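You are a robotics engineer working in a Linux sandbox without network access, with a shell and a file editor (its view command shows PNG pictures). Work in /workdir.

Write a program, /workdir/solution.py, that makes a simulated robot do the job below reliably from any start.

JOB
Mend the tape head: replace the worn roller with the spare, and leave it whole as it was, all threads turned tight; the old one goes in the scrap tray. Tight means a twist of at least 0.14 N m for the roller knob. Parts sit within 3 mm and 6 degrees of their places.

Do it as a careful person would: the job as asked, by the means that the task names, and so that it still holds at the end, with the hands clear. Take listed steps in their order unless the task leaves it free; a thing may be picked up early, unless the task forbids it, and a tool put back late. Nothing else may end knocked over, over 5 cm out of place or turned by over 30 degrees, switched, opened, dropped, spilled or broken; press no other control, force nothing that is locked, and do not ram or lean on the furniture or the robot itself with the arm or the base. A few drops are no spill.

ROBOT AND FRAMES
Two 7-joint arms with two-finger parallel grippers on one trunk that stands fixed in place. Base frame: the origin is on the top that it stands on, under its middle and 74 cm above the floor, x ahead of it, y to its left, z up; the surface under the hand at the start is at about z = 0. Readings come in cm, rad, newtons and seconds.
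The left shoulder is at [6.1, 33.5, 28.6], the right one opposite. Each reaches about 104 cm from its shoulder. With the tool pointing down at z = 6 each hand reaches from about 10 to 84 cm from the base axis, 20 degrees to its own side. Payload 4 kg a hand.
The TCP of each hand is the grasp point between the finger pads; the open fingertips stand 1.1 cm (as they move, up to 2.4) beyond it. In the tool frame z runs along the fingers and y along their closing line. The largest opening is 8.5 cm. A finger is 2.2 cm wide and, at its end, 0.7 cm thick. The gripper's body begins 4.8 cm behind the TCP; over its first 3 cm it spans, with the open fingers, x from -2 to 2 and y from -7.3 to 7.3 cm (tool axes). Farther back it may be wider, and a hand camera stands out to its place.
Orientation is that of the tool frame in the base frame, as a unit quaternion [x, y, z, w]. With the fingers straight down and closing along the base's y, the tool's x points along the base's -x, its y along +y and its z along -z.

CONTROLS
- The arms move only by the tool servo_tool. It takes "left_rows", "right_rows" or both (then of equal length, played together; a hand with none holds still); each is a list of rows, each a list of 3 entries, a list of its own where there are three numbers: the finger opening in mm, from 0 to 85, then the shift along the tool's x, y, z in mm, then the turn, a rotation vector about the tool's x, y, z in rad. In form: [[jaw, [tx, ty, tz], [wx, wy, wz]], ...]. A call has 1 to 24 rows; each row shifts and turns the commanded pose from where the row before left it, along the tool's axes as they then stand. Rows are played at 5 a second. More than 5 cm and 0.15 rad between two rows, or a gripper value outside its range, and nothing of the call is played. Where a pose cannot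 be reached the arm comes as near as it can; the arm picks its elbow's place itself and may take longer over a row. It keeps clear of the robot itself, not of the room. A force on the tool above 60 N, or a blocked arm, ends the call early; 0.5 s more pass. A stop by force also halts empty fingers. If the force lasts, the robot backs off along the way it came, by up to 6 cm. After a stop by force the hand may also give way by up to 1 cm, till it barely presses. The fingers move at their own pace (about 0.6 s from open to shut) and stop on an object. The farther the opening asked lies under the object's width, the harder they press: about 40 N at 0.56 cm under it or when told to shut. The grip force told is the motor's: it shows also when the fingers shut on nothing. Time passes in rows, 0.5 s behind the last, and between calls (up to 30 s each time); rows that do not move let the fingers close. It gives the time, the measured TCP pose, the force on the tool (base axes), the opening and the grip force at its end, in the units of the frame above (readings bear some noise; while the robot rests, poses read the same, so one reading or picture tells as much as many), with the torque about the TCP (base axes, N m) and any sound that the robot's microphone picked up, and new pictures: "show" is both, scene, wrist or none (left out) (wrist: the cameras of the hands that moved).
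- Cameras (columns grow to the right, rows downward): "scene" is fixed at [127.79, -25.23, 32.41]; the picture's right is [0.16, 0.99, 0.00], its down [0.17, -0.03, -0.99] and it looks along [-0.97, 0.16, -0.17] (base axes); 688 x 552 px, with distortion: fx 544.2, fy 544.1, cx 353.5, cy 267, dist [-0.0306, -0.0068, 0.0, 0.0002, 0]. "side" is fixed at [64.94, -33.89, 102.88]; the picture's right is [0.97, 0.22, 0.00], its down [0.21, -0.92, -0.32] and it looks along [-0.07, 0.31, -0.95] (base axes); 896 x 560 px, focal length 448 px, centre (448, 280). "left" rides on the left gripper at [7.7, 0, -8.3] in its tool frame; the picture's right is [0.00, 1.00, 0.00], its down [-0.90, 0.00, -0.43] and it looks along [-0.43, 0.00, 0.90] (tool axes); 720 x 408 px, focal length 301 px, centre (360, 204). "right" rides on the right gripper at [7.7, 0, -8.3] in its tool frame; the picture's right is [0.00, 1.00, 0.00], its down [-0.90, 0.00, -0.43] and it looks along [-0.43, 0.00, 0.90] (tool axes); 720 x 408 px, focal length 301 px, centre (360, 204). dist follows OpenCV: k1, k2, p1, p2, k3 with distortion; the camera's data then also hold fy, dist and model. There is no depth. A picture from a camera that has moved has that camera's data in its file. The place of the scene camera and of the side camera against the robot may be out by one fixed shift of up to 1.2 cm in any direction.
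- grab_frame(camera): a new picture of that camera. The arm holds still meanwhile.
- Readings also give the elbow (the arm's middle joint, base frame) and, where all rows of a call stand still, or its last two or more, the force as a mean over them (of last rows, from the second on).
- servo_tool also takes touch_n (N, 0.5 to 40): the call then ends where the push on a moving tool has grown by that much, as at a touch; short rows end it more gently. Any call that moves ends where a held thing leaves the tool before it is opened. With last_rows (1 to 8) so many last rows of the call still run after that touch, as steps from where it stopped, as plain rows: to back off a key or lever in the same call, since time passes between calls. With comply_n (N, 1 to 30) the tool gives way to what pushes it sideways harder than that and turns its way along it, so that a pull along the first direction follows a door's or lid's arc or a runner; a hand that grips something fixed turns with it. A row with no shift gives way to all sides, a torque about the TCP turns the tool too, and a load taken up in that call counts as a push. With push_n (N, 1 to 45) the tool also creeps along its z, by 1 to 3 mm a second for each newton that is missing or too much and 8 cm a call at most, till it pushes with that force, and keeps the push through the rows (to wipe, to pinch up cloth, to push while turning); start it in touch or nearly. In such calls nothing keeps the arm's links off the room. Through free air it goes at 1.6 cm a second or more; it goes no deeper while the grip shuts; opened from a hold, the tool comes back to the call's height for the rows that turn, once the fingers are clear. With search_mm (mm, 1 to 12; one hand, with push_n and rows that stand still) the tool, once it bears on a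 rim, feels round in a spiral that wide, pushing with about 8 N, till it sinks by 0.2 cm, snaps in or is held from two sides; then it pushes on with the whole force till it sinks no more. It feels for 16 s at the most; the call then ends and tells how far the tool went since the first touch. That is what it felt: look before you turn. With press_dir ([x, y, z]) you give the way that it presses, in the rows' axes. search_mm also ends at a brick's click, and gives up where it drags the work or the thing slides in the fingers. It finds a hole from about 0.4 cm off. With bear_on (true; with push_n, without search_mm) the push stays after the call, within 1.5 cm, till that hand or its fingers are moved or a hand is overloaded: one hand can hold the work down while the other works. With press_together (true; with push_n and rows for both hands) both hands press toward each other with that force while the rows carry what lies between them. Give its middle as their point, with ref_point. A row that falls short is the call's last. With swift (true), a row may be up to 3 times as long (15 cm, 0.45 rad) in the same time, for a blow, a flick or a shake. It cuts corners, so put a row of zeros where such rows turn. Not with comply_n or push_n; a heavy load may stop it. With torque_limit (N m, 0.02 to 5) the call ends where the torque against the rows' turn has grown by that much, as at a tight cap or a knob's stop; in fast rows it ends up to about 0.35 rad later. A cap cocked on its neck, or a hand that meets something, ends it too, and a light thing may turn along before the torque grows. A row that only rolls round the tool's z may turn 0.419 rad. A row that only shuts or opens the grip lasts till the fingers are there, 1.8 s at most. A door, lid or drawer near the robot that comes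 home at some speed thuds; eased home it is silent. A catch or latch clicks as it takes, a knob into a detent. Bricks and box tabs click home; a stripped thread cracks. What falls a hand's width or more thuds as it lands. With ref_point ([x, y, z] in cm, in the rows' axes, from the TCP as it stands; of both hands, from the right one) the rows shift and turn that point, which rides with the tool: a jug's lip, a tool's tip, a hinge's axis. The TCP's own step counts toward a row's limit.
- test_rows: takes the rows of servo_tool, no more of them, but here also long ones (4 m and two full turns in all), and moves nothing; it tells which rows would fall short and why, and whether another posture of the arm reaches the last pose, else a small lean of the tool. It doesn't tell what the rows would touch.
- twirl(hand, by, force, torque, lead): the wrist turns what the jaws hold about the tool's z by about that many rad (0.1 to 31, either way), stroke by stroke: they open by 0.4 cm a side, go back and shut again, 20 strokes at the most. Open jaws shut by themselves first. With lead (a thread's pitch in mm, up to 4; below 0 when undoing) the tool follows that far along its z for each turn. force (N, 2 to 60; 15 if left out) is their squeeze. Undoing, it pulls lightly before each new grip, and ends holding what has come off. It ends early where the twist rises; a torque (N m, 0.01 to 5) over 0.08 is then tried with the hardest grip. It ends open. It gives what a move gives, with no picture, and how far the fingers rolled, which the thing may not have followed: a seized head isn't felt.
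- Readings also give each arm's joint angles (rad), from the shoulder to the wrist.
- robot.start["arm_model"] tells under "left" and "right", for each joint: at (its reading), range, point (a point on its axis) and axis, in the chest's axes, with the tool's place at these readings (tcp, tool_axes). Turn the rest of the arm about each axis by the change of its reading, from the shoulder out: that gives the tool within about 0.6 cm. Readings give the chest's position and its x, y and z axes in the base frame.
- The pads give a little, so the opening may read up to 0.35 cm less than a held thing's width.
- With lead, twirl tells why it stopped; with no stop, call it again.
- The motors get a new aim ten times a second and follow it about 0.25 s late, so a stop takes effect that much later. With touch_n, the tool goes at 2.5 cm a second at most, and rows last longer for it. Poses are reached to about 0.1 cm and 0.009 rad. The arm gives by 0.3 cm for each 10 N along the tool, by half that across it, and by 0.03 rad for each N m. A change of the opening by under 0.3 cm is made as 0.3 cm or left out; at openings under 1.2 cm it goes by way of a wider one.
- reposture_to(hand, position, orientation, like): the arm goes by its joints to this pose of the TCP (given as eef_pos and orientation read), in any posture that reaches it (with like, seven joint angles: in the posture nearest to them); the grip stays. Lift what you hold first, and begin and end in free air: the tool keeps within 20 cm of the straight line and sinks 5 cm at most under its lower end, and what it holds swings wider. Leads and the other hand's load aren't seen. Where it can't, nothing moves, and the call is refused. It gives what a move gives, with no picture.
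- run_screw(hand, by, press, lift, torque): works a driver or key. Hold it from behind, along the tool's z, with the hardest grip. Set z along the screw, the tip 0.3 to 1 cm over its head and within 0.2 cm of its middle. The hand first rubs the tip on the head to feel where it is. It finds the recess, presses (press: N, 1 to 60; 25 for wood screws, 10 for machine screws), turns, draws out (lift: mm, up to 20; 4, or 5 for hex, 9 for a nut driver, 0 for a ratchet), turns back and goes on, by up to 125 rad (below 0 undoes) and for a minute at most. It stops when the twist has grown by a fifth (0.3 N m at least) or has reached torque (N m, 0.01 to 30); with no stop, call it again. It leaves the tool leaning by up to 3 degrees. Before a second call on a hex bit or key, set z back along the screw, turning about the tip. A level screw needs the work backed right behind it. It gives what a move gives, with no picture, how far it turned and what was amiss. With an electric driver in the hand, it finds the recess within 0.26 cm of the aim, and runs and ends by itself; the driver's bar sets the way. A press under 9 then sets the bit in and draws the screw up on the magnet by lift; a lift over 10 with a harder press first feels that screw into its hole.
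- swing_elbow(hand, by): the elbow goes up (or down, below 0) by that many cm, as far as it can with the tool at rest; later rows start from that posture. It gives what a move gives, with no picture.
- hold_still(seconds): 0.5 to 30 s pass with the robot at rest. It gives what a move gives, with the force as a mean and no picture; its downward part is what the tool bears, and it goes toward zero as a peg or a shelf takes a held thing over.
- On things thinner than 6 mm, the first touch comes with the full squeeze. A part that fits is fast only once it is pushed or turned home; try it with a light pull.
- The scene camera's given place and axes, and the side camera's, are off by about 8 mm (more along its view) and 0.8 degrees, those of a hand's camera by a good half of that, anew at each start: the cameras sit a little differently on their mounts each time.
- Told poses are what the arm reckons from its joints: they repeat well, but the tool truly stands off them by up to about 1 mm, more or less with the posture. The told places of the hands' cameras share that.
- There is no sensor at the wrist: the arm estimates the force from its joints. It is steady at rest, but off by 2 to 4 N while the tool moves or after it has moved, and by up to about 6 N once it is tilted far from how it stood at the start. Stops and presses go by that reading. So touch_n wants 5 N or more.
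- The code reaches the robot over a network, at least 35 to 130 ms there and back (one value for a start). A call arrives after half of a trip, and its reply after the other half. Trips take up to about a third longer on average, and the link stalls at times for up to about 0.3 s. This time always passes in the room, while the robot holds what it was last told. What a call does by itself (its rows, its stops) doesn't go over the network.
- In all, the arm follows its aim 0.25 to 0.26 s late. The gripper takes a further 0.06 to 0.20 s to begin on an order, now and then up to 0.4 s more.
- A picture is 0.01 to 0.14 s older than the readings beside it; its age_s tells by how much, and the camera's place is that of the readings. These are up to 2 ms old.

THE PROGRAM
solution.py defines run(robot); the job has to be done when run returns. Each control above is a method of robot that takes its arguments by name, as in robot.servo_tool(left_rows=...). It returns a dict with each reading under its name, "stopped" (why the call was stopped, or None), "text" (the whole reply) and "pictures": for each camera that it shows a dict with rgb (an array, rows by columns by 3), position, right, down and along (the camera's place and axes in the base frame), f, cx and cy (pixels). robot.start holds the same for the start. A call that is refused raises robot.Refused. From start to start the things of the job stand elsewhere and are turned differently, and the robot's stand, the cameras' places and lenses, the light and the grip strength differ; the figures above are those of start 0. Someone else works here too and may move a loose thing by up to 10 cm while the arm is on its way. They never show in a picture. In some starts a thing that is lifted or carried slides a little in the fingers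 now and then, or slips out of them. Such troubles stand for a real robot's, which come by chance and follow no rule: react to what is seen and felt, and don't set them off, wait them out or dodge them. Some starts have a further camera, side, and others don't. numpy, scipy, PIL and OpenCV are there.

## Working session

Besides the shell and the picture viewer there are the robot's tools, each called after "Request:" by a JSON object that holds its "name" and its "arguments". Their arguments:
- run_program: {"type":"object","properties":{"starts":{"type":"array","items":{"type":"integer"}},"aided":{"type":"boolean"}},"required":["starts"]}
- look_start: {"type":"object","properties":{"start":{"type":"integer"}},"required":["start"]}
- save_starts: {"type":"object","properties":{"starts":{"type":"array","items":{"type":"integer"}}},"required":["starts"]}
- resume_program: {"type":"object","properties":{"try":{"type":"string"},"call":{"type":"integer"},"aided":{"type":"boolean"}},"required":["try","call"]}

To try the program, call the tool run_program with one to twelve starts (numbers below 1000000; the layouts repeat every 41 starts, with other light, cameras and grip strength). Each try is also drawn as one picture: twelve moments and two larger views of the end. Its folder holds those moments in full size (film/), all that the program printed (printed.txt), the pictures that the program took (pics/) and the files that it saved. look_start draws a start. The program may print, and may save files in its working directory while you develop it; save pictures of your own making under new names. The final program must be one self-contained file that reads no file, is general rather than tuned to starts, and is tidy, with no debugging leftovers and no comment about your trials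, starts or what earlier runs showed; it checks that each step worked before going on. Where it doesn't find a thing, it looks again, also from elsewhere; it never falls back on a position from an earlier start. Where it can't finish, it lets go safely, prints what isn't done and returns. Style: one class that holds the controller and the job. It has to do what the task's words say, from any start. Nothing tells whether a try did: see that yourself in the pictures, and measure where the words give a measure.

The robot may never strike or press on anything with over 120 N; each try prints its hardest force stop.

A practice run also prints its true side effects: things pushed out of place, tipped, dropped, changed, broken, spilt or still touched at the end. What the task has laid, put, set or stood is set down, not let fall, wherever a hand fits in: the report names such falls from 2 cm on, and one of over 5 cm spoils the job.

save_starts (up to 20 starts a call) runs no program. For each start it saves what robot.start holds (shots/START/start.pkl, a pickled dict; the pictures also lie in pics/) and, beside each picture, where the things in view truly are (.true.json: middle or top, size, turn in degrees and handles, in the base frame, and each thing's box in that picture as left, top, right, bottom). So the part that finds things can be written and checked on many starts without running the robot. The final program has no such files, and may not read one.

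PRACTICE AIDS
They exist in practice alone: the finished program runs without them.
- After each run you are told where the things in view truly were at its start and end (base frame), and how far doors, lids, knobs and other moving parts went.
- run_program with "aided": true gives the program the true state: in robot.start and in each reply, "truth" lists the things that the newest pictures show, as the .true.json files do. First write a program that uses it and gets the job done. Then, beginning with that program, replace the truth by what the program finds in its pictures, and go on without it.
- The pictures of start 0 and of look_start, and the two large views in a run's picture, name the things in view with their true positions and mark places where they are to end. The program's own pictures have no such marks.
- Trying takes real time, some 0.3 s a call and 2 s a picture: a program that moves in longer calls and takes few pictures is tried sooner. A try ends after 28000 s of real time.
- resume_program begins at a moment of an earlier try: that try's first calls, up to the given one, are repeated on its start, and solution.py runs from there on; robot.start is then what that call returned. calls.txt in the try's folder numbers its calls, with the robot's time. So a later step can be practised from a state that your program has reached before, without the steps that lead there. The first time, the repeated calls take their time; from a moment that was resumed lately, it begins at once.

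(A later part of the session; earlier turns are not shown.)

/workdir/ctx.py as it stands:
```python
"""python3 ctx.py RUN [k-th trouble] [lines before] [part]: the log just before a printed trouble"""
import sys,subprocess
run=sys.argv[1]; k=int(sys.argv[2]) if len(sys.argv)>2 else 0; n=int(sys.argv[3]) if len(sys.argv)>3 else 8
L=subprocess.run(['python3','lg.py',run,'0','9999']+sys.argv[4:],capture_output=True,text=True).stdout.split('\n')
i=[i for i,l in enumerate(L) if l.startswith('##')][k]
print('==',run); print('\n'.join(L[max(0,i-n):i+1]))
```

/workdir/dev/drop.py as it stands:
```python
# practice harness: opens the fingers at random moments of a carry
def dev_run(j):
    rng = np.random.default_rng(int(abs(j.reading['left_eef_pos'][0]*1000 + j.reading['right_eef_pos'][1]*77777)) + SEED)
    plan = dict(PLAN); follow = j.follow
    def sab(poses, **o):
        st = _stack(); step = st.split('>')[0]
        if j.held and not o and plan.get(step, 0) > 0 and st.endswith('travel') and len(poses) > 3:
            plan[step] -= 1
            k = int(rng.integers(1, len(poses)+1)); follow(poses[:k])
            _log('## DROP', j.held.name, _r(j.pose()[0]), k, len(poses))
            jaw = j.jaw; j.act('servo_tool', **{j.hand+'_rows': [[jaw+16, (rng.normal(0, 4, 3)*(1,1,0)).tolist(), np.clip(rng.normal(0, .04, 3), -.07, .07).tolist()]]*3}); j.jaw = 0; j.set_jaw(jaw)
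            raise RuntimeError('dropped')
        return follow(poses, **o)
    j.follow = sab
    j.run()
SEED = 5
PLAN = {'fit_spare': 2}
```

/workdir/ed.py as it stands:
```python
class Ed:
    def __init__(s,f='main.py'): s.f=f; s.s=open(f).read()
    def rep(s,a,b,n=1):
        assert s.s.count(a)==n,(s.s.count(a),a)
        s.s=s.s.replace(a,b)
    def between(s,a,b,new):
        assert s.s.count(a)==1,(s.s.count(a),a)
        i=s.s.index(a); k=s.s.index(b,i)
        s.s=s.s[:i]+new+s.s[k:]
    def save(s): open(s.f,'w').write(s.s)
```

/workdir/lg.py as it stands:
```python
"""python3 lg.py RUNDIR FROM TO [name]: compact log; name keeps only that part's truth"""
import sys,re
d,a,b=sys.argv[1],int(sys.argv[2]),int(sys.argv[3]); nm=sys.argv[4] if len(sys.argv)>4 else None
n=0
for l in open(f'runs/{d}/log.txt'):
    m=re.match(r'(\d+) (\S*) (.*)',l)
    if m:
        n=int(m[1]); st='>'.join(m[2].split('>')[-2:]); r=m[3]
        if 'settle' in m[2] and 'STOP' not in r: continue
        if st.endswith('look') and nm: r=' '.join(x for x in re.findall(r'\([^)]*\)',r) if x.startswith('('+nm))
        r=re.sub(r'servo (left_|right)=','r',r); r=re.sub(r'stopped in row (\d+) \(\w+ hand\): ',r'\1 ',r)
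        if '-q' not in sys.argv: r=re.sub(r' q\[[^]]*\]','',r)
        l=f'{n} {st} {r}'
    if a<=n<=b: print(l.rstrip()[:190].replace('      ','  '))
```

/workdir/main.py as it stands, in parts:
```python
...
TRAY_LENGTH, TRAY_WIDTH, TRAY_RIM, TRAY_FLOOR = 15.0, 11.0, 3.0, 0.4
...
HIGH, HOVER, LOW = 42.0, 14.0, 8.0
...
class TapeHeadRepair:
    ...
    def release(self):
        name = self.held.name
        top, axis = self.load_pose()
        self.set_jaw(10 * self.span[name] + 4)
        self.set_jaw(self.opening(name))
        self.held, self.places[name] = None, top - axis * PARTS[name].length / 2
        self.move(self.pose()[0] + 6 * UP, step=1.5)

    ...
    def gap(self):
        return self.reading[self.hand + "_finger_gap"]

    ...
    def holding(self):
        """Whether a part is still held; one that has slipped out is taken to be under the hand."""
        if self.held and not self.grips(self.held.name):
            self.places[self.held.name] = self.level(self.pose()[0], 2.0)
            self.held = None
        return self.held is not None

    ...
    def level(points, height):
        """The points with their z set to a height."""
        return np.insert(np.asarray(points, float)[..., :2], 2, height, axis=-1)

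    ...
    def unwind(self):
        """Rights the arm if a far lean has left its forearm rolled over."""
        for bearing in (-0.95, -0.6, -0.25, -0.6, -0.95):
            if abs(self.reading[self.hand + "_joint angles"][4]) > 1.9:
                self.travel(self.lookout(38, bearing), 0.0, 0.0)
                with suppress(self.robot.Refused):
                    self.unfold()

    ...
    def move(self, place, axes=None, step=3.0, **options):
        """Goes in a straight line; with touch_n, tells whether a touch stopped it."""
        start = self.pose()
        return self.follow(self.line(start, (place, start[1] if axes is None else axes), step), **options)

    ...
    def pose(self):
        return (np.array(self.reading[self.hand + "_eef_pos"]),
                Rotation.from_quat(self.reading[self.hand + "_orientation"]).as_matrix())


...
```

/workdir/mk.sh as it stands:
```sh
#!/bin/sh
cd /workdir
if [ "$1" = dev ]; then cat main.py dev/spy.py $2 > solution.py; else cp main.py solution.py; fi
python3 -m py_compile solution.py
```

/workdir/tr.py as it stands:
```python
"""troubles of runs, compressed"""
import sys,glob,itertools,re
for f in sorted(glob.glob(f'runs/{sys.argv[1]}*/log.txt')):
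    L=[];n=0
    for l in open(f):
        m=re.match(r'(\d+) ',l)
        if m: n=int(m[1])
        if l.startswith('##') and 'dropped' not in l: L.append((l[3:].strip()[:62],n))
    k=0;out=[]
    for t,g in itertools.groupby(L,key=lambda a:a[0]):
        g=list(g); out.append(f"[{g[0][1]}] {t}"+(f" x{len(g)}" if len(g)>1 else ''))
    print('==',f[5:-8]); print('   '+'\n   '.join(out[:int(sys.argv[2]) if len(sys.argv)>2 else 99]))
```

```bash
cd /workdir && for s in 85 88 101; do python3 tr.py 024_start$s; done; python3 ctx.py 024_start101 1 16 spare -q | cut -c1-210; python3 - <<'E'
import cv2,numpy as np
cv2.imwrite('/workdir/v/a.png',np.vstack([cv2.imread(f'/workdir/runs/024_start{s}/film.png')[600:] for s in (85,101)]))
E
```

```text
== 024_start85
   [135] fit_spare: stopped in row 4 (right hand): the held thing left 
   [203] fit_spare: the fingers close on more than the spare x11
   [595] Not done: fit the spare; screw the knob tight.
== 024_start88
   [159] DROP spare [49.0, -13.24, 15.97] 12 14
   [213] fit_spare: the arm cannot follow any way there x6
   [613] fit_spare: the spare is nowhere to be seen
   [676] fit_spare: the arm cannot follow any way there
   [819] fit_spare: the spare is nowhere to be seen x2
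   [923] fit_spare: the arm cannot follow any way there
   [923] Not done: fit the spare; screw the knob tight.
== 024_start101
   [160] DROP spare [15.24, 2.57, 14.93] 7 11
   [186] DROP spare [21.0, 8.41, 15.94] 8 9
   [254] fit_spare: the arm falls short x10
   [272] Not done: fit the spare; screw the knob tight.
   [276] set_aside: the arm cannot follow any way there
   [278] set_aside: the arm falls short x2
== 024_start101
  has_moved False
150 pick>move r12 touch=8 t393 p[7.61,-11.1,3.35] F[0.4,-0.3,2.4] Tz0.04 g5.63/0.0 q[-0.3,0.3,0.4,-0.5,0.5]
152 has_moved>look (spare,[7.7,-11.0,2.5],0,-47.0)
  has_moved False
153 lift>set_jaw r2 t395 p[7.62,-10.98,3.46] F[-0.6,-0.7,0.9] Tz0.17 g4.53/0.0 q[-0.3,0.3,0.4,-0.5,0.5]
154 lift>set_jaw r2 t397 p[7.62,-10.98,3.45] F[-0.7,-0.2,0.2] Tz0.17 g4.0/3.6 q[-0.3,0.3,0.4,-0.5,0.5]
155 lift>move r3 t398 p[7.6,-11.01,4.1] F[1.1,-1.8,0.1] Tz0.0 g4.0/4.1 q[-0.3,0.3,0.4,-0.5,0.6]
156 squeeze>set_jaw r2 t399 p[7.6,-10.99,4.07] F[1.6,-1.7,0.3] Tz-0.04 g4.0/26.7 q[-0.3,0.3,0.4,-0.5,0.6]
157 lift>move r3 t400 p[7.58,-11.0,6.46] F[1.2,0.3,0.6] Tz0.01 g4.0/26.9 q[-0.4,0.3,0.5,-0.4,0.6]
158 measure_load>look (spare,[7.6,-10.9,5.5],0,-47.0)
  find_end {top: [7.55,-11.07,7.93],axis: [0.0,0.0,1.0]}
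  stance {place: [20.96,8.45,5.3],turn: 0.0,lean: -0.19,opening: 56.0,room: 1.32,score: 1.2}
160 fit_spare>travel r7 t402 p[15.24,2.57,14.93] F[0.2,-0.1,0.0] Tz0.01 g4.0/27.4 q[-0.4,0.2,1.1,-0.3,0.6]
## DROP spare [15.24, 2.57, 14.93] 7 11
161 fit_spare>travel r3 t404 p[15.9,3.53,14.83] F[0.7,-1.2,-0.6] Tz0.09 g4.81/0.0 q[-0.4,0.2,1.0,-0.3,0.6]  heard: thud
162 travel>set_jaw r2 t405 p[15.9,3.53,14.83] F[0.7,-1.4,-0.5] Tz0.09 g3.2/0.0 q[-0.4,0.2,1.0,-0.3,0.6]
## fit_spare: dropped
```

View /workdir/v/a.png

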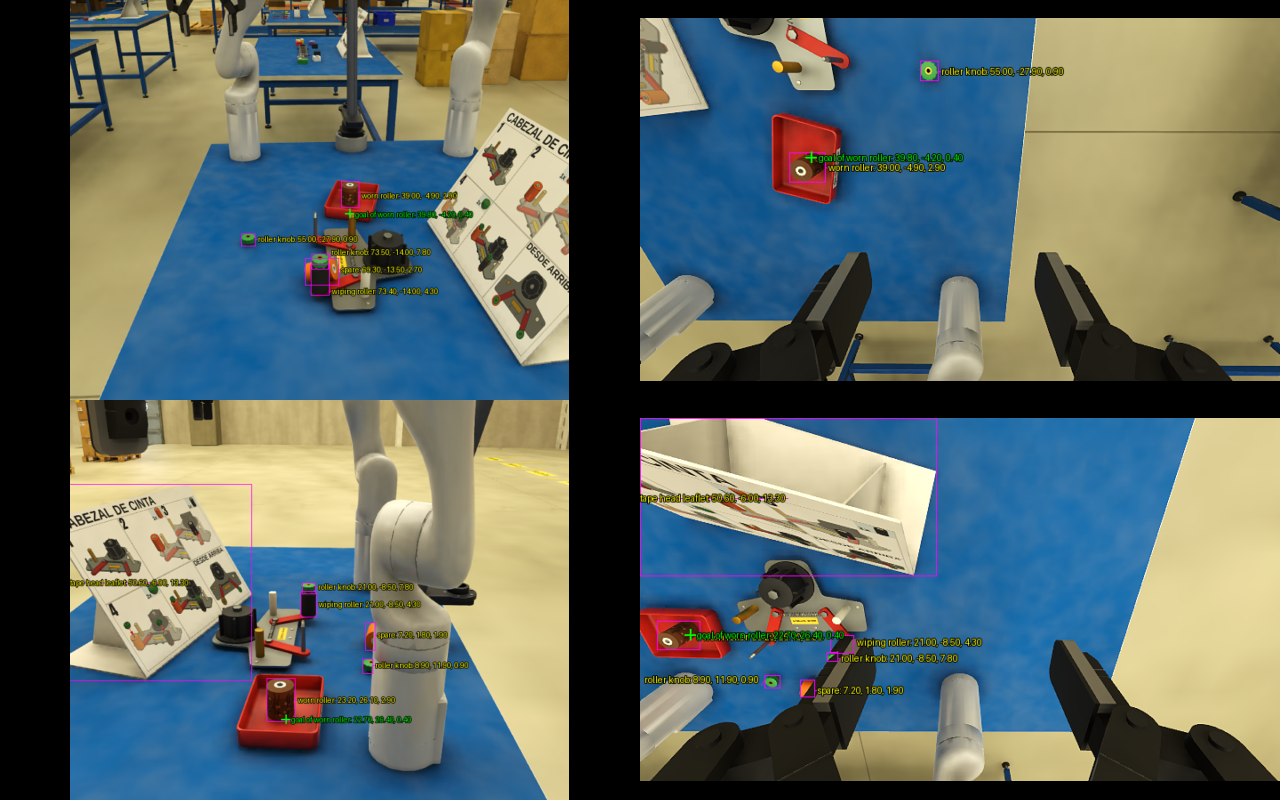

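```bash
cd /workdir && python3 lg.py 024_start85 133 600 spare | grep "grasp_st\|lift>\|STOP\|fit_outline\|has_moved>" | cut -c1-165 | awk '!/has_moved>/ || NR%3==0' | head -42; echo; python3 lg.py 024_start101 236 258 spare -q | cut -c1-200 | grep -v "hover>\|stance {" 
```

```text
135 fit_spare>travel r9 t386 p[64.12,-16.14,12.49] F[-1.0,-1.4,0.3] Tz0.03 g3.24/0.1 STOP 4 the held thing left the tool; the comma
  fit_outline {top: [69.76,-11.56,3.58],axis: [0.28,0.89,0.35]}
  grasp_stance [{place: [68.46,-15.76,2.95],turn: -2.17,lean: -0.6,opening: 56.0,room: -0.0,score: -0.18},4.0]
166 pick>move r13 touch=8 t420 p[68.71,-15.8,7.51] F[-2.5,-1.9,-2.1] Tz0.02 g5.63/0.1 STOP 7 the force on the tool changed by as muc
  fit_outline {top: [69.77,-11.56,3.55],axis: [0.28,0.9,0.34]}
  grasp_stance [{place: [68.41,-15.92,2.84],turn: 0.98,lean: 0.8,opening: 56.0,room: 0.0,score: -0.68},4.0]
183 pick>move r12 touch=8 t442 p[68.47,-15.89,7.43] F[-0.4,-0.7,-0.1] Tz0.1 g5.63/0.0 STOP 6 the force on the tool changed by as muc
  fit_outline {top: [69.77,-11.54,3.59],axis: [0.27,0.9,0.34]}
  grasp_stance [{place: [69.09,-13.79,3.73],turn: -0.59,lean: 0.0,opening: 66.0,room: -0.17,score: -0.59},5.0]
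198 has_moved>look (spare,[69.2,-13.8,2.7],71,140.0)
202 lift>set_jaw r2 t462 p[69.15,-13.83,3.8] F[-1.8,-2.1,1.1] Tz0.01 g5.83/7.8
203 lift>set_jaw r2 t463 p[69.15,-13.81,3.82] F[-2.5,-2.6,1.9] Tz0.02 g5.83/29.6
  fit_outline {top: [69.78,-11.5,3.61],axis: [0.27,0.9,0.35]}
  grasp_stance [{place: [68.61,-15.36,3.16],turn: -2.16,lean: -0.2,opening: 56.0,room: 0.0,score: -1.58},4.0]
220 has_moved>look (spare,[69.2,-13.7,2.7],71,141.0)
221 pick>move r12 touch=8 t488 p[68.97,-15.41,8.38] F[-0.7,-1.6,1.5] Tz0.02 g5.69/0.1 STOP 5 the force on the tool changed by as muc
  fit_outline {top: [69.79,-11.48,3.58],axis: [0.27,0.9,0.35]}
  grasp_stance [{place: [68.63,-15.35,3.14],turn: 0.98,lean: 0.2,opening: 56.0,room: -0.04,score: -1.74},4.0]
238 pick>move r13 touch=8 t509 p[68.97,-15.42,8.34] F[-2.0,-0.3,2.9] Tz0.03 g5.69/0.1 STOP 6 the force on the tool changed by as muc
  fit_outline {top: [69.76,-11.5,3.64],axis: [0.27,0.89,0.36]}
  grasp_stance [{place: [68.41,-15.96,2.7],turn: 0.98,lean: 1.0,opening: 56.0,room: -0.07,score: -2.18},4.0]
255 pick>move r13 touch=8 t531 p[68.45,-15.96,7.13] F[-0.9,0.6,-1.1] Tz-0.05 g5.63/0.1 STOP 6 the force on the tool changed by as muc
  fit_outline {top: [69.76,-11.49,3.68],axis: [0.26,0.9,0.36]}
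  grasp_stance [{place: [69.1,-13.74,3.79],turn: 2.56,lean: 0.0,opening: 66.0,room: -0.11,score: -1.48},5.0]
270 has_moved>look (spare,[69.2,-13.7,2.7],71,141.0)
273 lift>set_jaw r2 t554 p[69.08,-13.8,3.82] F[-0.4,-0.3,2.9] Tz0.05 g5.83/8.5
274 lift>set_jaw r2 t556 p[69.06,-13.8,3.9] F[-0.6,0.2,3.5] Tz0.01 g5.8/28.2
  fit_outline {top: [69.79,-11.53,3.61],axis: [0.27,0.9,0.35]}
  grasp_stance [{place: [68.4,-16.15,2.33],turn: 0.99,lean: 1.4,opening: 56.0,room: 0.06,score: -2.81},4.0]
293 has_moved>look (spare,[69.2,-13.7,2.7],71,141.0)
294 pick>move r13 touch=8 t589 p[68.43,-16.15,3.65] F[0.1,-0.2,-1.1] Tz0.24 g5.6/0.1 STOP 13 the force on the tool changed by as mu
  fit_outline {top: [69.79,-11.53,3.63],axis: [0.27,0.9,0.35]}
  grasp_stance [{place: [68.5,-15.83,2.96],turn: -2.16,lean: -0.7,opening: 56.0,room: -0.08,score: -2.88},4.0]
312 pick>move r12 touch=8 t613 p[68.52,-15.87,7.61] F[-1.0,-1.0,0.7] Tz-0.06 g5.6/0.0 STOP 5 the force on the tool changed by as muc
  fit_outline {top: [69.79,-11.53,3.64],axis: [0.27,0.89,0.36]}
  grasp_stance [{place: [68.92,-13.7,3.73],turn: -0.59,lean: 0.2,opening: 66.0,room: -0.13,score: -2.25},5.0]
332 has_moved>look (spare,[69.2,-13.7,2.7],71,141.0)
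333 lift>set_jaw r2 t637 p[68.9,-13.77,3.71] F[-0.4,-2.9,1.4] Tz-0.03 g5.89/9.9
334 lift>set_jaw r2 t638 p[68.89,-13.76,3.91] F[-2.1,-5.0,3.9] Tz-0.04 g5.72/25.2
  fit_outline {top: [69.88,-11.54,3.65],axis: [0.25,0.9,0.35]}
  grasp_stance [{place: [68.97,-13.72,3.71],turn: 2.58,lean: -0.3,opening: 66.0,room: -0.23,score: -2.75},5.0]
354 has_moved>look (spare,[69.3,-13.8,2.7],70,145.0)

241 inspect>look (spare,[7.0,1.6,2.0],90,-10.0)
  fit_outline {top: [6.57,-1.0,2.03],axis: [-0.17,-0.99,0.01]}
  find_end None
  grasp_stance [{place: [7.18,1.44,2.98],turn: -1.71,lean: -0.2,opening: 66.0,room: -0.6,score: -2.53},5.0]
242 pick>set_jaw r2 t491 p[6.96,-5.87,13.88] F[2.1,0.4,-0.8] Tz0.25 g6.6/0.1 q[-0.6,0.2,0.5,-0.1,0.3]
245 pick>travel r24 t497 p[26.16,0.42,13.25] F[-0.1,-2.0,0.5] Tz0.11 g6.6/0.0 q[-0.3,0.1,0.8,-0.7,0.2]
246 pick>travel r17 t501 p[7.17,1.32,9.03] F[1.2,-0.1,1.5] Tz0.15 g6.6/0.0 q[-0.2,-0.2,0.5,-1.4,0.3]
247 has_moved>look (spare,[7.0,1.6,2.0],90,-10.0)
  has_moved False
248 pick>move r13 touch=8 t504 p[7.18,1.49,2.93] F[1.1,-2.8,0.2] Tz0.02 g6.6/0.1 q[-0.2,-0.2,0.3,-1.4,0.4]
249 has_moved>look (spare,[7.0,1.6,2.0],90,-10.0)
  has_moved False
250 lift>set_jaw r2 t506 p[7.17,1.49,2.9] F[1.1,-2.5,0.5] Tz0.02 g5.47/0.0 q[-0.2,-0.2,0.3,-1.4,0.4]
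251 lift>set_jaw r2 t507 p[7.19,1.51,2.92] F[1.1,-1.6,0.2] Tz0.03 g4.99/5.6 q[-0.2,-0.2,0.3,-1.4,0.4]
252 lift>move r3 t508 p[7.29,1.67,3.47] F[3.8,1.8,-7.9] Tz0.26 g5.04/6.1 q[-0.2,-0.2,0.4,-1.4,0.4]
253 squeeze>set_jaw r2 t509 p[7.31,1.67,3.5] F[5.1,2.5,-4.6] Tz0.11 g5.04/27.5 q[-0.2,-0.2,0.3,-1.4,0.3]
254 lift>move r3 t510 p[7.34,1.65,3.54] F[4.4,4.1,-17.7] Tz0.13 g5.04/27.7 q[-0.2,-0.2,0.3,-1.4,0.4]
## fit_spare: the arm falls short
255 back_off hold_ secon=1.0 t512 p[7.34,1.65,3.54] F[4.5,4.2,-17.7] Tz0.12 g5.04/28.0 q[-0.2,-0.2,0.3,-1.4,0.4]
256 back_off>move r21 touch=15 t512 p[7.34,1.65,3.54] F[4.4,4.2,-17.5] Tz0.11 g5.04/27.5 q[-0.2,-0.2,0.3,-1.4,0.4]
## fit_spare: the arm falls short
257 back_off hold_ secon=1.0 t514 p[7.34,1.65,3.54] F[4.4,4.1,-17.6] Tz0.1 g5.04/27.6 q[-0.2,-0.2,0.3,-1.4,0.4]
258 back_off>move r21 touch=15 t515 p[7.34,1.65,3.54] F[4.4,4.1,-17.6] Tz0.11 g5.04/27.8 q[-0.2,-0.2,0.3,-1.4,0.4]
## fit_spare: the arm falls short
```

```bash
cd /workdir && python3 lg.py 024_start88 159 640 spare | grep "grasp_st\|lift>\|STOP\|fit_outline\|##\|in_reach" | cut -c1-175 | head -24; grep -o "(spare,\[[^]]*\],[0-9]*," runs/024_start88/log.txt | uniq -c
```

```text
## DROP spare [49.0, -13.24, 15.97] 12 14
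## fit_spare: dropped
  fit_outline None
201 travel>in_reach right hand would fall short: row 13, 14, 15, 16, 17, 18 (row 13: the arm would meet the other arm; short by 6.0 cm and 0.052 rad; another posture of t
210 travel>in_reach right hand would fall short: row 11, 12, 13 (row 11: the arm would meet the robot's body; short by 2.2 cm and 0.087 rad; no clear posture reaches the
211 travel>in_reach right hand would fall short: row 18, 19, 20, 21 (row 18: the arm would meet the robot's body; short by 1.6 cm and 0.017 rad; no clear posture reaches
212 travel>in_reach right hand would fall short: row 20, 21, 22 (row 20: the arm would meet the robot's body; short by 5.8 cm and 0.07 rad; no clear posture reaches the l
213 travel>in_reach right hand would fall short: row 7, 8, 19, 20 (row 7: the arm would meet the other arm; short by 12.4 cm and 0.105 rad; no clear posture reaches the l
## fit_spare: the arm cannot follow any way there
  fit_outline None
245 travel>in_reach right hand would fall short: row 11, 12, 13, 14, 15, 16, 17, 18, 19, 20 (row 11: the arm would meet the other arm; short by 4.0 cm and 0.105 rad; anot
246 travel>in_reach right hand would fall short: row 14, 15, 16 (row 14: joint 6 at its end (1 is at the shoulder); short by 4.5 cm and 0.157 rad; another posture of the
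247 travel>in_reach right hand would fall short: row 16, 17, 18, 19, 20 (row 16: joint 6 at its end (1 is at the shoulder); short by 3.0 cm and 0.087 rad; another posture
248 travel>in_reach right hand would fall short: row 9, 10, 11, 12, 13, 14, 15, 16 (row 9: joint 6 at its end (1 is at the shoulder); short by 0.6 cm and 0.017 rad; anoth
## fit_spare: the arm cannot follow any way there
  fit_outline None
275 travel>in_reach right hand would fall short: row 12, 13, 14, 15, 16, 17, 18, 19 (row 12: the arm would meet the other arm; short by 4.0 cm and 0.017 rad; another post
277 travel>in_reach right hand would fall short: row 16, 17, 18, 19, 20 (row 16: the arm would meet the other arm; short by 10.6 cm and 0.017 rad; another posture of the
278 travel>in_reach right hand would fall short: row 10, 11, 12, 13, 14, 15, 16, 17 (row 10: the arm would meet the other arm; short by 12.6 cm and 0.017 rad; another pos
292 travel>in_reach right hand would fall short: row 6, 7, 8, 9, 14 (row 6: the arm would meet the other arm; short by 6.7 cm and 0.017 rad; another posture of the arm re
337 travel>in_reach right hand would fall short: row 18 (row 18: the arm would meet the robot's body; short by 0.8 cm and 0.0 rad; another posture of the arm reaches the
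338 travel>in_reach right hand would fall short: row 14 (row 14: the arm would meet the robot's body; short by 2.9 cm and 0.017 rad; another posture of the arm reaches th
339 travel>in_reach right hand would fall short: row 17 (row 17: the arm would meet the robot's body; short by 2.0 cm and 0.0 rad; another posture of the arm reaches the
340 travel>in_reach right hand would fall short: row 3, 4, 11, 12, 13, 14, 15, 16, 17, 18 (row 3: joint 6 at its end (1 is at the shoulder); short by 2.4 cm and 0.105 rad
     28 (spare,[70.2,-2.1,2.5],0,
      1 (spare,[74.2,-8.5,2.5],0,
      8 (spare,[74.7,-9.2,2.5],0,
      1 (spare,[74.6,-9.2,5.5],0,
    178 (spare,[131.9,-120.7,-72.0],90,
```

```bash
cd /workdir && cat > e10.py <<'E'
from ed import Ed
e=Ed()
e.rep('''        if self.gap() > self.span[name] + 0.1:
            self.dead_ends.append(self.pose())
''','''        by_tray = np.linalg.norm(tcp - self.tray.centre) < TRAY_LENGTH
        if self.gap() > self.span[name] + (0.1 if by_tray else 1.0):
            self.dead_ends.append(self.pose())
''')
e.rep('''< self.gap() < self.span[name] + 0.6''','''< self.gap() < self.span[name] + 1.1''')
e.rep('''        tcp = self.pose()[0]
        if tcp[2] < HOVER and self.move(self.level(tcp, HOVER), step=0.5, touch_n=15) and self.holding():
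            self.release()
        self.unwind()
''','''        if self.pose()[0][2] < HOVER:
            with suppress(RuntimeError):
                self.move(self.level(self.pose()[0], HOVER), step=0.5, touch_n=15)
        if self.pose()[0][2] < HOVER - 1 and self.holding():
            self.dead_ends.append(self.pose())
            self.release()
        self.unwind()
''')
e.rep('''"""Frees the hand after a mishap; it keeps a loose part, and lets go of anything else."""''','''"""Frees the hand after a mishap; it keeps a part that comes up with it, and lets go of anything else."""''')
e.save()
E
python3 e10.py && ./mk.sh dev dev/drop.py
```

```text
(no output)
```

Request:
{"name": "run_program", "arguments": {"starts": [85,101,123,126,132,137,140,145,148,153], "aided": true}}

```text
start 85: the program ran to its end; ended at 722 s after 299 calls; force stops 0; side effects: none; picture: runs/025_start85/film.png
truly, at the start (base frame, cm): spare middle [64.3, -16.1, 2.5], turned 7.0 degrees; wiping roller middle [73.5, -14.0, 4.3], turned 0.0 degrees; roller knob middle [56.5, -14.0, 7.8], turned 0.0 degrees; roller knob middle [73.5, -14.0, 7.8], turned 0.0 degrees; worn roller middle [56.5, -14.0, 4.3], turned 0.0 degrees; scrap tray top [39.8, -4.2, 0.4], turned -17.0 degrees; scrap tray middle [39.8, -4.2, 1.5], turned -17.0 degrees; tape head leaflet middle [69.2, 22.7, 13.3], turned 4.0 degrees
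truly, at the end (base frame, cm): spare middle [56.5, -14.0, 4.3], turned 16.0 degrees; wiping roller middle [73.5, -14.0, 4.3], turned 0.0 degrees; roller knob middle [56.5, -14.0, 7.8], turned -46.0 degrees; roller knob middle [73.5, -14.0, 7.8], turned 0.0 degrees; worn roller middle [39.0, -3.9, 2.9], turned 21.0 degrees; scrap tray top [39.8, -4.2, 0.4], turned -17.0 degrees
fit_spare: stopped in row 5 (right hand): the held thing left the tool
The knob held a twist of 0.33 N m.
The tape head is mended.

start 101: the program ran to its end; ended at 674 s after 251 calls; force stops 0; side effects: none; picture: runs/025_start101/film.png
truly, at the start (base frame, cm): spare middle [7.7, -11.0, 2.5], turned -47.0 degrees; wiping roller middle [21.0, -8.5, 4.3], turned -90.0 degrees; roller knob middle [21.0, 8.5, 7.8], turned -90.0 degrees; roller knob middle [21.0, -8.5, 7.8], turned -90.0 degrees; worn roller middle [21.0, 8.5, 4.3], turned -90.0 degrees; scrap tray top [22.7, 26.4, 0.4], turned -92.0 degrees; tape head leaflet middle [50.6, -6.0, 13.3], turned -105.0 degrees; scrap tray middle [22.7, 26.4, 1.5], turned -92.0 degrees
truly, at the end (base frame, cm): spare middle [21.0, 8.5, 4.3], turned -63.0 degrees; wiping roller middle [21.0, -8.5, 4.3], turned -90.0 degrees; roller knob middle [21.0, 8.5, 7.8], turned -131.0 degrees; roller knob middle [21.0, -8.5, 7.8], turned -90.0 degrees; worn roller middle [22.0, 26.0, 2.9], turned -108.0 degrees; scrap tray top [22.7, 26.5, 0.4], turned -92.0 degrees; tape head leaflet middle [50.6, -6.0, 13.3], turned -105.0 degrees
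The knob held a twist of 0.42 N m.
The tape head is mended.

start 123: the program ran to its end; ended at 774 s after 338 calls; force stops 0; side effects: none; picture: runs/025_start123/film.png
truly, at the start (base frame, cm): spare middle [59.8, -21.2, 2.5], turned 30.0 degrees; wiping roller middle [58.5, -9.0, 4.3], turned 0.0 degrees; roller knob middle [41.5, -9.0, 7.8], turned 0.0 degrees; roller knob middle [58.5, -9.0, 7.8], turned 0.0 degrees; worn roller middle [41.5, -9.0, 4.3], turned 0.0 degrees; scrap tray top [19.8, 1.0, 0.4], turned 29.0 degrees; tape head leaflet middle [53.6, 25.3, 13.3], turned 11.0 degrees
truly, at the end (base frame, cm): spare middle [41.6, -9.0, 4.3], turned 105.0 degrees; wiping roller middle [58.5, -9.0, 4.3], turned 0.0 degrees; roller knob middle [41.5, -9.0, 7.8], turned -46.0 degrees; roller knob middle [58.5, -9.0, 7.8], turned 0.0 degrees; worn roller middle [20.1, 1.1, 2.9], turned 39.0 degrees; scrap tray top [19.8, 1.0, 0.4], turned 29.0 degrees
The knob held a twist of 0.57 N m.
The tape head is mended.

start 126: the program ran to its end; ended at 698 s after 280 calls; force stops 0; side effects: none; picture: runs/025_start126/film.png
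truly, at the start (base frame, cm): spare middle [64.3, -16.1, 2.5], turned 7.0 degrees; wiping roller middle [73.5, -14.0, 4.3], turned 0.0 degrees; roller knob middle [56.5, -14.0, 7.8], turned 0.0 degrees; roller knob middle [73.5, -14.0, 7.8], turned 0.0 degrees; worn roller middle [56.5, -14.0, 4.3], turned 0.0 degrees; scrap tray top [39.8, -4.2, 0.4], turned -17.0 degrees; scrap tray middle [39.8, -4.2, 1.5], turned -17.0 degrees; tape head leaflet middle [69.2, 22.7, 13.3], turned 4.0 degrees
truly, at the end (base frame, cm): spare middle [56.5, -14.0, 4.3], turned -116.0 degrees; wiping roller middle [73.5, -14.0, 4.3], turned 0.0 degrees; roller knob middle [56.5, -14.0, 7.8], turned -46.0 degrees; roller knob middle [73.5, -14.0, 7.8], turned 0.0 degrees; worn roller middle [39.1, -4.1, 2.9], turned 21.0 degrees; scrap tray top [39.8, -4.2, 0.4], turned -17.0 degrees
The knob held a twist of 0.37 N m.
The tape head is mended.

start 132: the program ran to its end; ended at 829 s after 365 calls; force stops 0; side effects: none; picture: runs/025_start132/film.png
truly, at the start (base frame, cm): spare middle [23.9, 1.2, 2.5], turned -19.0 degrees; wiping roller middle [41.5, 9.0, 4.3], turned 180.0 degrees; roller knob middle [58.5, 9.0, 7.8], turned 180.0 degrees; roller knob middle [41.5, 9.0, 7.8], turned 180.0 degrees; worn roller middle [58.5, 9.0, 4.3], turned 180.0 degrees; scrap tray top [72.9, 3.2, 0.4], turned -148.0 degrees; tape head leaflet middle [63.0, -22.9, 13.3], turned -178.0 degrees; scrap tray middle [72.9, 3.2, 1.5], turned -148.0 degrees
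truly, at the end (base frame, cm): spare middle [58.6, 8.9, 4.3], turned -10.0 degrees; wiping roller middle [41.5, 9.0, 4.3], turned 180.0 degrees; roller knob middle [58.5, 9.0, 7.8], turned 123.0 degrees; roller knob middle [41.5, 9.0, 7.8], turned 180.0 degrees; worn roller middle [72.9, 3.0, 2.9], turned -180.0 degrees; scrap tray top [72.9, 3.2, 0.4], turned -148.0 degrees
fit_spare: the spare does not go on the axle
The knob held a twist of 0.39 N m.
The tape head is mended.

start 137: the program ran to its end; ended at 614 s after 261 calls; force stops 0; side effects: none; picture: runs/025_start137/film.png
truly, at the start (base frame, cm): spare middle [68.6, 6.1, 2.5], turned -130.0 degrees; wiping roller middle [68.5, -9.0, 4.3], turned 0.0 degrees; roller knob middle [51.5, -9.0, 7.8], turned 0.0 degrees; roller knob middle [68.5, -9.0, 7.8], turned 0.0 degrees; worn roller middle [51.5, -9.0, 4.3], turned 0.0 degrees; scrap tray top [26.5, -6.1, 0.4], turned 24.0 degrees; tape head leaflet middle [59.4, 25.5, 13.3], turned -12.0 degrees; scrap tray middle [26.5, -6.1, 1.5], turned 24.0 degrees
truly, at the end (base frame, cm): spare middle [57.5, -14.4, 2.5], turned 46.0 degrees; wiping roller middle [68.5, -9.0, 4.3], turned 0.0 degrees; roller knob middle [57.1, -21.9, 0.9], turned -153.0 degrees; roller knob middle [68.5, -9.0, 7.8], turned 0.0 degrees; worn roller middle [25.9, -7.0, 2.9], turned 37.0 degrees; scrap tray top [26.5, -6.1, 0.4], turned 24.0 degrees
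fit_spare: the arm falls short
fit_spare: the arm cannot follow any way there
Not done: fit the spare; screw the knob tight.

start 140: the program ran to its end; ended at 758 s after 321 calls; force stops 0; side effects: none; picture: runs/025_start140/film.png
truly, at the start (base frame, cm): spare middle [65.1, -15.7, 2.5], turned 166.0 degrees; wiping roller middle [73.5, -9.0, 4.3], turned 0.0 degrees; roller knob middle [56.5, -9.0, 7.8], turned 0.0 degrees; roller knob middle [73.5, -9.0, 7.8], turned 0.0 degrees; worn roller middle [56.5, -9.0, 4.3], turned 0.0 degrees; scrap tray top [39.4, -7.5, 0.4], turned 33.0 degrees; scrap tray middle [39.4, -7.5, 1.5], turned 33.0 degrees; tape head leaflet middle [73.7, 26.9, 13.3], turned 6.0 degrees
truly, at the end (base frame, cm): spare middle [56.5, -9.0, 4.3], turned -166.0 degrees; wiping roller middle [73.5, -9.0, 4.3], turned 0.0 degrees; roller knob middle [56.5, -9.0, 7.8], turned -152.0 degrees; roller knob middle [73.5, -9.0, 7.8], turned 0.0 degrees; worn roller middle [39.0, -7.8, 2.9], turned 46.0 degrees; scrap tray top [39.4, -7.5, 0.4], turned 33.0 degrees
The knob held a twist of 0.38 N m.
The tape head is mended.

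start 145: the program ran to its end; ended at 802 s after 343 calls; force stops 0; side effects: none; picture: runs/025_start145/film.png
truly, at the start (base frame, cm): spare middle [63.6, -14.3, 2.5], turned -116.0 degrees; wiping roller middle [73.5, -9.0, 4.3], turned 0.0 degrees; roller knob middle [56.5, -9.0, 7.8], turned 0.0 degrees; roller knob middle [73.5, -9.0, 7.8], turned 0.0 degrees; worn roller middle [56.5, -9.0, 4.3], turned 0.0 degrees; scrap tray top [34.6, -11.6, 0.4], turned 39.0 degrees; tape head leaflet middle [56.7, 23.9, 13.3], turned -17.0 degrees; scrap tray middle [34.6, -11.6, 1.5], turned 39.0 degrees
truly, at the end (base frame, cm): spare middle [56.6, -9.0, 4.3], turned -104.0 degrees; wiping roller middle [73.5, -9.0, 4.3], turned 0.0 degrees; roller knob middle [56.5, -9.0, 7.8], turned -50.0 degrees; roller knob middle [73.5, -9.0, 7.8], turned 0.0 degrees; worn roller middle [33.5, -11.8, 2.9], turned -26.0 degrees; scrap tray top [34.0, -11.4, 0.4], turned 42.0 degrees
The knob held a twist of 0.37 N m.
The tape head is mended.

start 148: the program ran to its end; ended at 1080 s after 804 calls; force stops 0; side effects: head roller on the floor; picture: runs/025_start148/film.png
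truly, at the start (base frame, cm): spare middle [56.5, 18.5, 2.5], turned 127.0 degrees; wiping roller middle [41.5, 9.0, 4.3], turned 180.0 degrees; roller knob middle [58.5, 9.0, 7.8], turned 180.0 degrees; roller knob middle [41.5, 9.0, 7.8], turned 180.0 degrees; worn roller middle [58.5, 9.0, 4.3], turned 180.0 degrees; scrap tray top [73.9, 12.4, 0.4], turned 168.0 degrees; tape head leaflet middle [58.0, -23.3, 13.3], turned 172.0 degrees
truly, at the end (base frame, cm): spare middle [64.8, 56.1, -72.0], turned 154.0 degrees; wiping roller middle [41.5, 9.0, 4.3], turned 180.0 degrees; roller knob middle [43.0, 24.1, 0.9], turned 46.0 degrees; roller knob middle [41.5, 9.0, 7.8], turned 180.0 degrees; worn roller middle [73.1, 13.1, 2.9], turned 148.0 degrees; scrap tray top [74.0, 12.4, 0.4], turned 168.0 degrees
fit_spare: the spare is nowhere to be seen
Not done: fit the spare; screw the knob tight.

start 153: the program ran to its end; ended at 781 s after 320 calls; force stops 0; side effects: none; picture: runs/025_start153/film.png
truly, at the start (base frame, cm): spare middle [73.9, 6.0, 2.5], turned 30.0 degrees; wiping roller middle [68.5, -9.0, 4.3], turned 0.0 degrees; roller knob middle [51.5, -9.0, 7.8], turned 0.0 degrees; roller knob middle [68.5, -9.0, 7.8], turned 0.0 degrees; worn roller middle [51.5, -9.0, 4.3], turned 0.0 degrees; scrap tray top [27.4, 2.3, 0.4], turned 35.0 degrees; tape head leaflet middle [63.9, 28.4, 13.3], turned -9.0 degrees; scrap tray middle [27.4, 2.3, 1.5], turned 35.0 degrees
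truly, at the end (base frame, cm): spare middle [51.6, -9.0, 4.3], turned 43.0 degrees; wiping roller middle [68.5, -9.0, 4.3], turned 0.0 degrees; roller knob middle [51.5, -9.0, 7.8], turned -151.0 degrees; roller knob middle [68.5, -9.0, 7.8], turned 0.0 degrees; worn roller middle [27.0, 1.9, 2.9], turned 49.0 degrees; scrap tray top [27.4, 2.3, 0.4], turned 35.0 degrees
fit_spare: stopped in row 6 (right hand): the held thing left the tool
fit_spare: the spare does not go on the axle
The knob held a twist of 0.36 N m.
The tape head is mended.
```

```bash
cd /workdir; for s in 137 148 132 153; do python3 tr.py 025_start$s; done; grep -o "(spare,\[[^]]*\],[0-9]*," runs/025_start148/log.txt | uniq -c; n=$(grep -n "the arm falls short" runs/025_start137/log.txt | head -1 | cut -d: -f1); sed -n "$((n-8)),$((n+12))p" runs/025_start137/log.txt | sed 's/^\([0-9]*\) [^ ]*>\([a-z_]*>[a-z_]*\) /\1 \2 /; s/ F\[[^]]*\]//' | cut -c1-230
```

```text
== 025_start137
   [130] fit_spare: the arm falls short
   [137] fit_spare: the arm cannot follow any way there
   [141] fit_spare: the arm falls short x9
   [255] DROP spare [61.22, -1.21, 16.93] 13 19
   [257] Not done: fit the spare; screw the knob tight.
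== 025_start148
   [162] DROP spare [58.89, 9.86, 15.92] 10 12
   [216] fit_spare: the spare is nowhere to be seen x11
   [801] Not done: fit the spare; screw the knob tight.
== 025_start132
   [140] DROP spare [30.27, 0.29, 8.95] 4 17
   [209] DROP spare [34.53, 13.19, 7.92] 2 32
   [274] fit_spare: the spare does not go on the axle x2
   [361] The knob held a twist of 0.39 N m.
   [361] The tape head is mended.
== 025_start153
   [140] DROP spare [70.71, -17.35, 12.04] 11 14
   [178] fit_spare: stopped in row 6 (right hand): the held thing left 
   [209] fit_spare: the spare does not go on the axle x2
   [317] The knob held a twist of 0.36 N m.
   [317] The tape head is mended.
     28 (spare,[56.5,18.5,2.5],0,
      9 (spare,[61.6,15.7,2.5],0,
      1 (spare,[61.6,15.8,5.6],0,
    203 (spare,[64.8,56.1,-72.0],90,
124 hover>travel servo right=7 t385 p[69.08,0.82,13.76] Tz-0.24 g8.49/0.0 q[-0.1,0.1,1.1,-0.0,0.2]  
125 inspect>look [(spare,[68.6,6.1,2.5],0,-130.0),(roller,[57.1,-21.9,0.9],0,-153.0),(worn r,[25.9,-7.0,2.9],0,37.0)]
      find_end {top: [68.71,5.83,5.04],axis: [0.0,0.0,1.0]}
      grasp_stance [{place: [68.71,5.83,3.54],turn: -0.6,lean: 0.2,opening: 56.0,room: 0.49,score: -0.17},4.0]
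126 pick>set_jaw servo right=2 t389 p[69.06,0.85,13.77] Tz-0.24 g5.61/0.1 q[-0.1,0.1,1.1,-0.1,0.2]  
127 travel>in_reach right hand would fall short: row 7 (row 7: joint 4 at its end (1 is at the shoulder); short by 0.6 cm and 0.052 rad; another posture of the arm reache
129 pick>travel servo right=24 t394 p[63.32,4.44,24.88] Tz-0.27 g5.61/0.0 q[0.0,0.1,1.4,-0.5,-0.0]  
130 pick>travel servo right=11 t396 p[68.15,5.63,26.44] Tz-0.39 g5.61/0.0 q[0.1,0.1,1.8,-0.6,-0.2]  
## fit_spare: the arm falls short
131 back_off hold_ secon=1.0 t398 p[68.14,5.64,26.47] Tz-0.39 g5.61/0.1 q[0.1,0.1,1.8,-0.6,-0.6]  
132 back_off>set_jaw servo right=2 t399 p[68.14,5.64,26.46] Tz-0.39 g7.01/0.0 q[0.1,0.1,1.8,-0.6,-0.3]  
133 inspect>set_jaw servo right=2 t400 p[68.14,5.64,26.46] Tz-0.38 g8.49/0.0 q[0.1,0.1,1.8,-0.6,-0.3]  
      stance {place: [62.77,6.56,13.05],turn: 0.0,lean: 0.4,opening: 85.0,room: 1.71,score: 0.4}
134 travel>in_reach right hand would fall short: row 2 (row 2: joint 4 at its end (1 is at the shoulder); short by 1.1 cm and 0.0 rad; another posture of the arm reaches 
135 travel>in_reach right hand would fall short: row 1 (row 1: joint 4 at its end (1 is at the shoulder); short by 1.1 cm and 0.0 rad; another posture of the arm reaches 
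136 travel>in_reach right hand would fall short: row 1 (row 1: joint 4 at its end (1 is at the shoulder); short by 1.1 cm and 0.0 rad; another posture of the arm reaches 
137 travel>in_reach right hand would fall short: row 2 (row 2: joint 4 at its end (1 is at the shoulder); short by 1.1 cm and 0.0 rad; another posture of the arm reaches 
## fit_spare: the arm cannot follow any way there
138 back_off hold_ secon=1.0 t403 p[68.14,5.64,26.46] Tz-0.39 g8.49/0.1 q[0.1,0.1,1.8,-0.6,-0.3]  
      stance {place: [66.88,5.7,13.46],turn: -2.1,lean: -0.3,opening: 85.0,room: 1.97,score: 0.32}
139 travel>in_reach right hand would fall short: row 2, 9 (row 2: joint 4 at its end (1 is at the shoulder); short by 1.2 cm and 0.017 rad; another posture of the arm rea
```

```bash
cd /workdir && for s in 132 153; do n=$(grep -n "does not go on" runs/025_start$s/log.txt | head -1 | cut -d: -f1); c=$(sed -n "1,${n}p" runs/025_start$s/log.txt | grep -o "^[0-9]\+" | tail -1); echo "== $s"; python3 lg.py 025_start$s $((c-11)) $((c+2)) spare | cut -c1-170; done
```

```text
== 132
263 lift>move r2 t537 p[26.94,-5.78,4.15] F[-0.4,1.7,-1.4] Tz-0.04 g3.87/1.6
264 squeeze>set_jaw r2 t538 p[27.02,-5.84,4.1] F[-0.5,1.6,0.3] Tz-0.03 g3.87/39.9
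265 lift>move r3 t540 p[26.85,-5.82,6.63] F[0.8,0.6,-1.9] Tz-0.14 g3.87/38.8
266 measure_load>look (spare,[26.8,-5.7,5.6],0,-48.0)
  find_end {top: [26.82,-5.75,8.07],axis: [0.0,-0.01,1.0]}
  stance {place: [58.57,8.93,5.3],turn: 0.0,lean: 0.01,opening: 56.0,room: 1.39,score: 1.2}
268 fit_spare>travel r16 t544 p[58.53,9.1,15.43] F[-0.6,1.2,0.1] Tz0.03 g3.87/38.8
269 measure_load>look (spare,[58.4,9.1,14.4],0,-10.0)
  find_end {top: [58.66,8.99,17.1],axis: [0.04,-0.02,1.0]}
270 align>move r8 touch=8 t547 p[58.45,8.96,11.48] F[-1.3,0.0,-1.1] Tz-0.03 g3.87/39.6
271 measure_load>look (spare,[58.4,9.0,10.5],2,-10.0)
  find_end {top: [58.55,8.87,13.19],axis: [0.01,-0.01,1.0]}
272 lower_to>move r24 touch=6 t552 p[58.57,8.96,7.53] F[1.2,0.7,-1.0] Tz-0.01 g3.87/39.8 STOP 22 the force on the tool changed by as muc
273 lower_to>move r14 touch=14 compl=4 t554 p[58.6,9.0,6.73] F[3.3,-0.4,-4.5] Tz-0.02 g3.87/39.8 STOP 8 the force on the tool changed by as much
274 measure_load>look (spare,[58.5,9.0,5.7],2,-10.0)
  find_end {top: [58.72,8.88,8.45],axis: [0.01,-0.01,1.0]}
## fit_spare: the spare does not go on the axle
275 back_off hold_ secon=1.0 t556 p[58.58,8.98,6.83] F[2.7,-0.2,-3.1] Tz-0.03 g3.87/39.7
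276 back_off>move r15 touch=15 t560 p[58.6,8.99,14.3] F[-1.7,0.4,-0.5] Tz0.03 g3.87/39.8
== 153
198 lift>move r2 t459 p[72.0,-21.58,3.95] F[-1.2,-0.7,-1.6] Tz-0.22 g3.87/1.2
199 squeeze>set_jaw r2 t460 p[71.95,-21.6,3.99] F[-0.8,-0.2,-0.1] Tz-0.26 g3.87/31.2
200 lift>move r3 t461 p[71.9,-21.49,6.41] F[-0.2,-1.0,-2.4] Tz-0.18 g3.87/31.5
201 measure_load>look (spare,[72.0,-21.6,5.5],0,25.0)
  find_end {top: [72.01,-21.6,7.92],axis: [0.03,-0.0,1.0]}
  stance {place: [51.45,-9.01,5.3],turn: 0.0,lean: 0.02,opening: 56.0,room: 1.44,score: 1.2}
203 fit_spare>travel r13 t465 p[51.38,-9.09,15.27] F[-1.4,0.8,0.3] Tz-0.01 g3.87/31.8
204 measure_load>look (spare,[51.5,-9.1,14.3],2,43.0)
  find_end {top: [51.56,-9.13,16.9],axis: [0.02,0.0,1.0]}
205 align>move r8 touch=8 t467 p[51.3,-8.93,11.61] F[-0.9,1.8,1.8] Tz0.0 g3.87/31.5
206 measure_load>look (spare,[51.4,-9.0,10.7],3,43.0)
  find_end {top: [51.43,-9.0,13.28],axis: [0.0,-0.0,1.0]}
207 lower_to>move r24 touch=6 t473 p[51.32,-9.01,7.46] F[1.4,-0.1,-2.1] Tz-0.07 g3.87/31.8 STOP 24 the force on the tool changed by as mu
208 lower_to>move r14 touch=14 compl=4 t475 p[51.32,-8.98,7.11] F[-0.8,1.0,-0.8] Tz-0.04 g3.87/31.6 STOP 7 the force on the tool changed by as muc
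209 measure_load>look (spare,[51.5,-9.0,6.2],2,43.0)
  find_end {top: [51.51,-9.0,8.81],axis: [0.01,0.0,1.0]}
## fit_spare: the spare does not go on the axle
210 back_off hold_ secon=1.0 t477 p[51.32,-8.98,7.13] F[-1.1,0.9,-1.0] Tz-0.04 g3.87/31.4
211 back_off>move r14 touch=15 t480 p[51.22,-8.94,14.13] F[0.0,0.4,-1.4] Tz-0.3 g3.87/31.5
```

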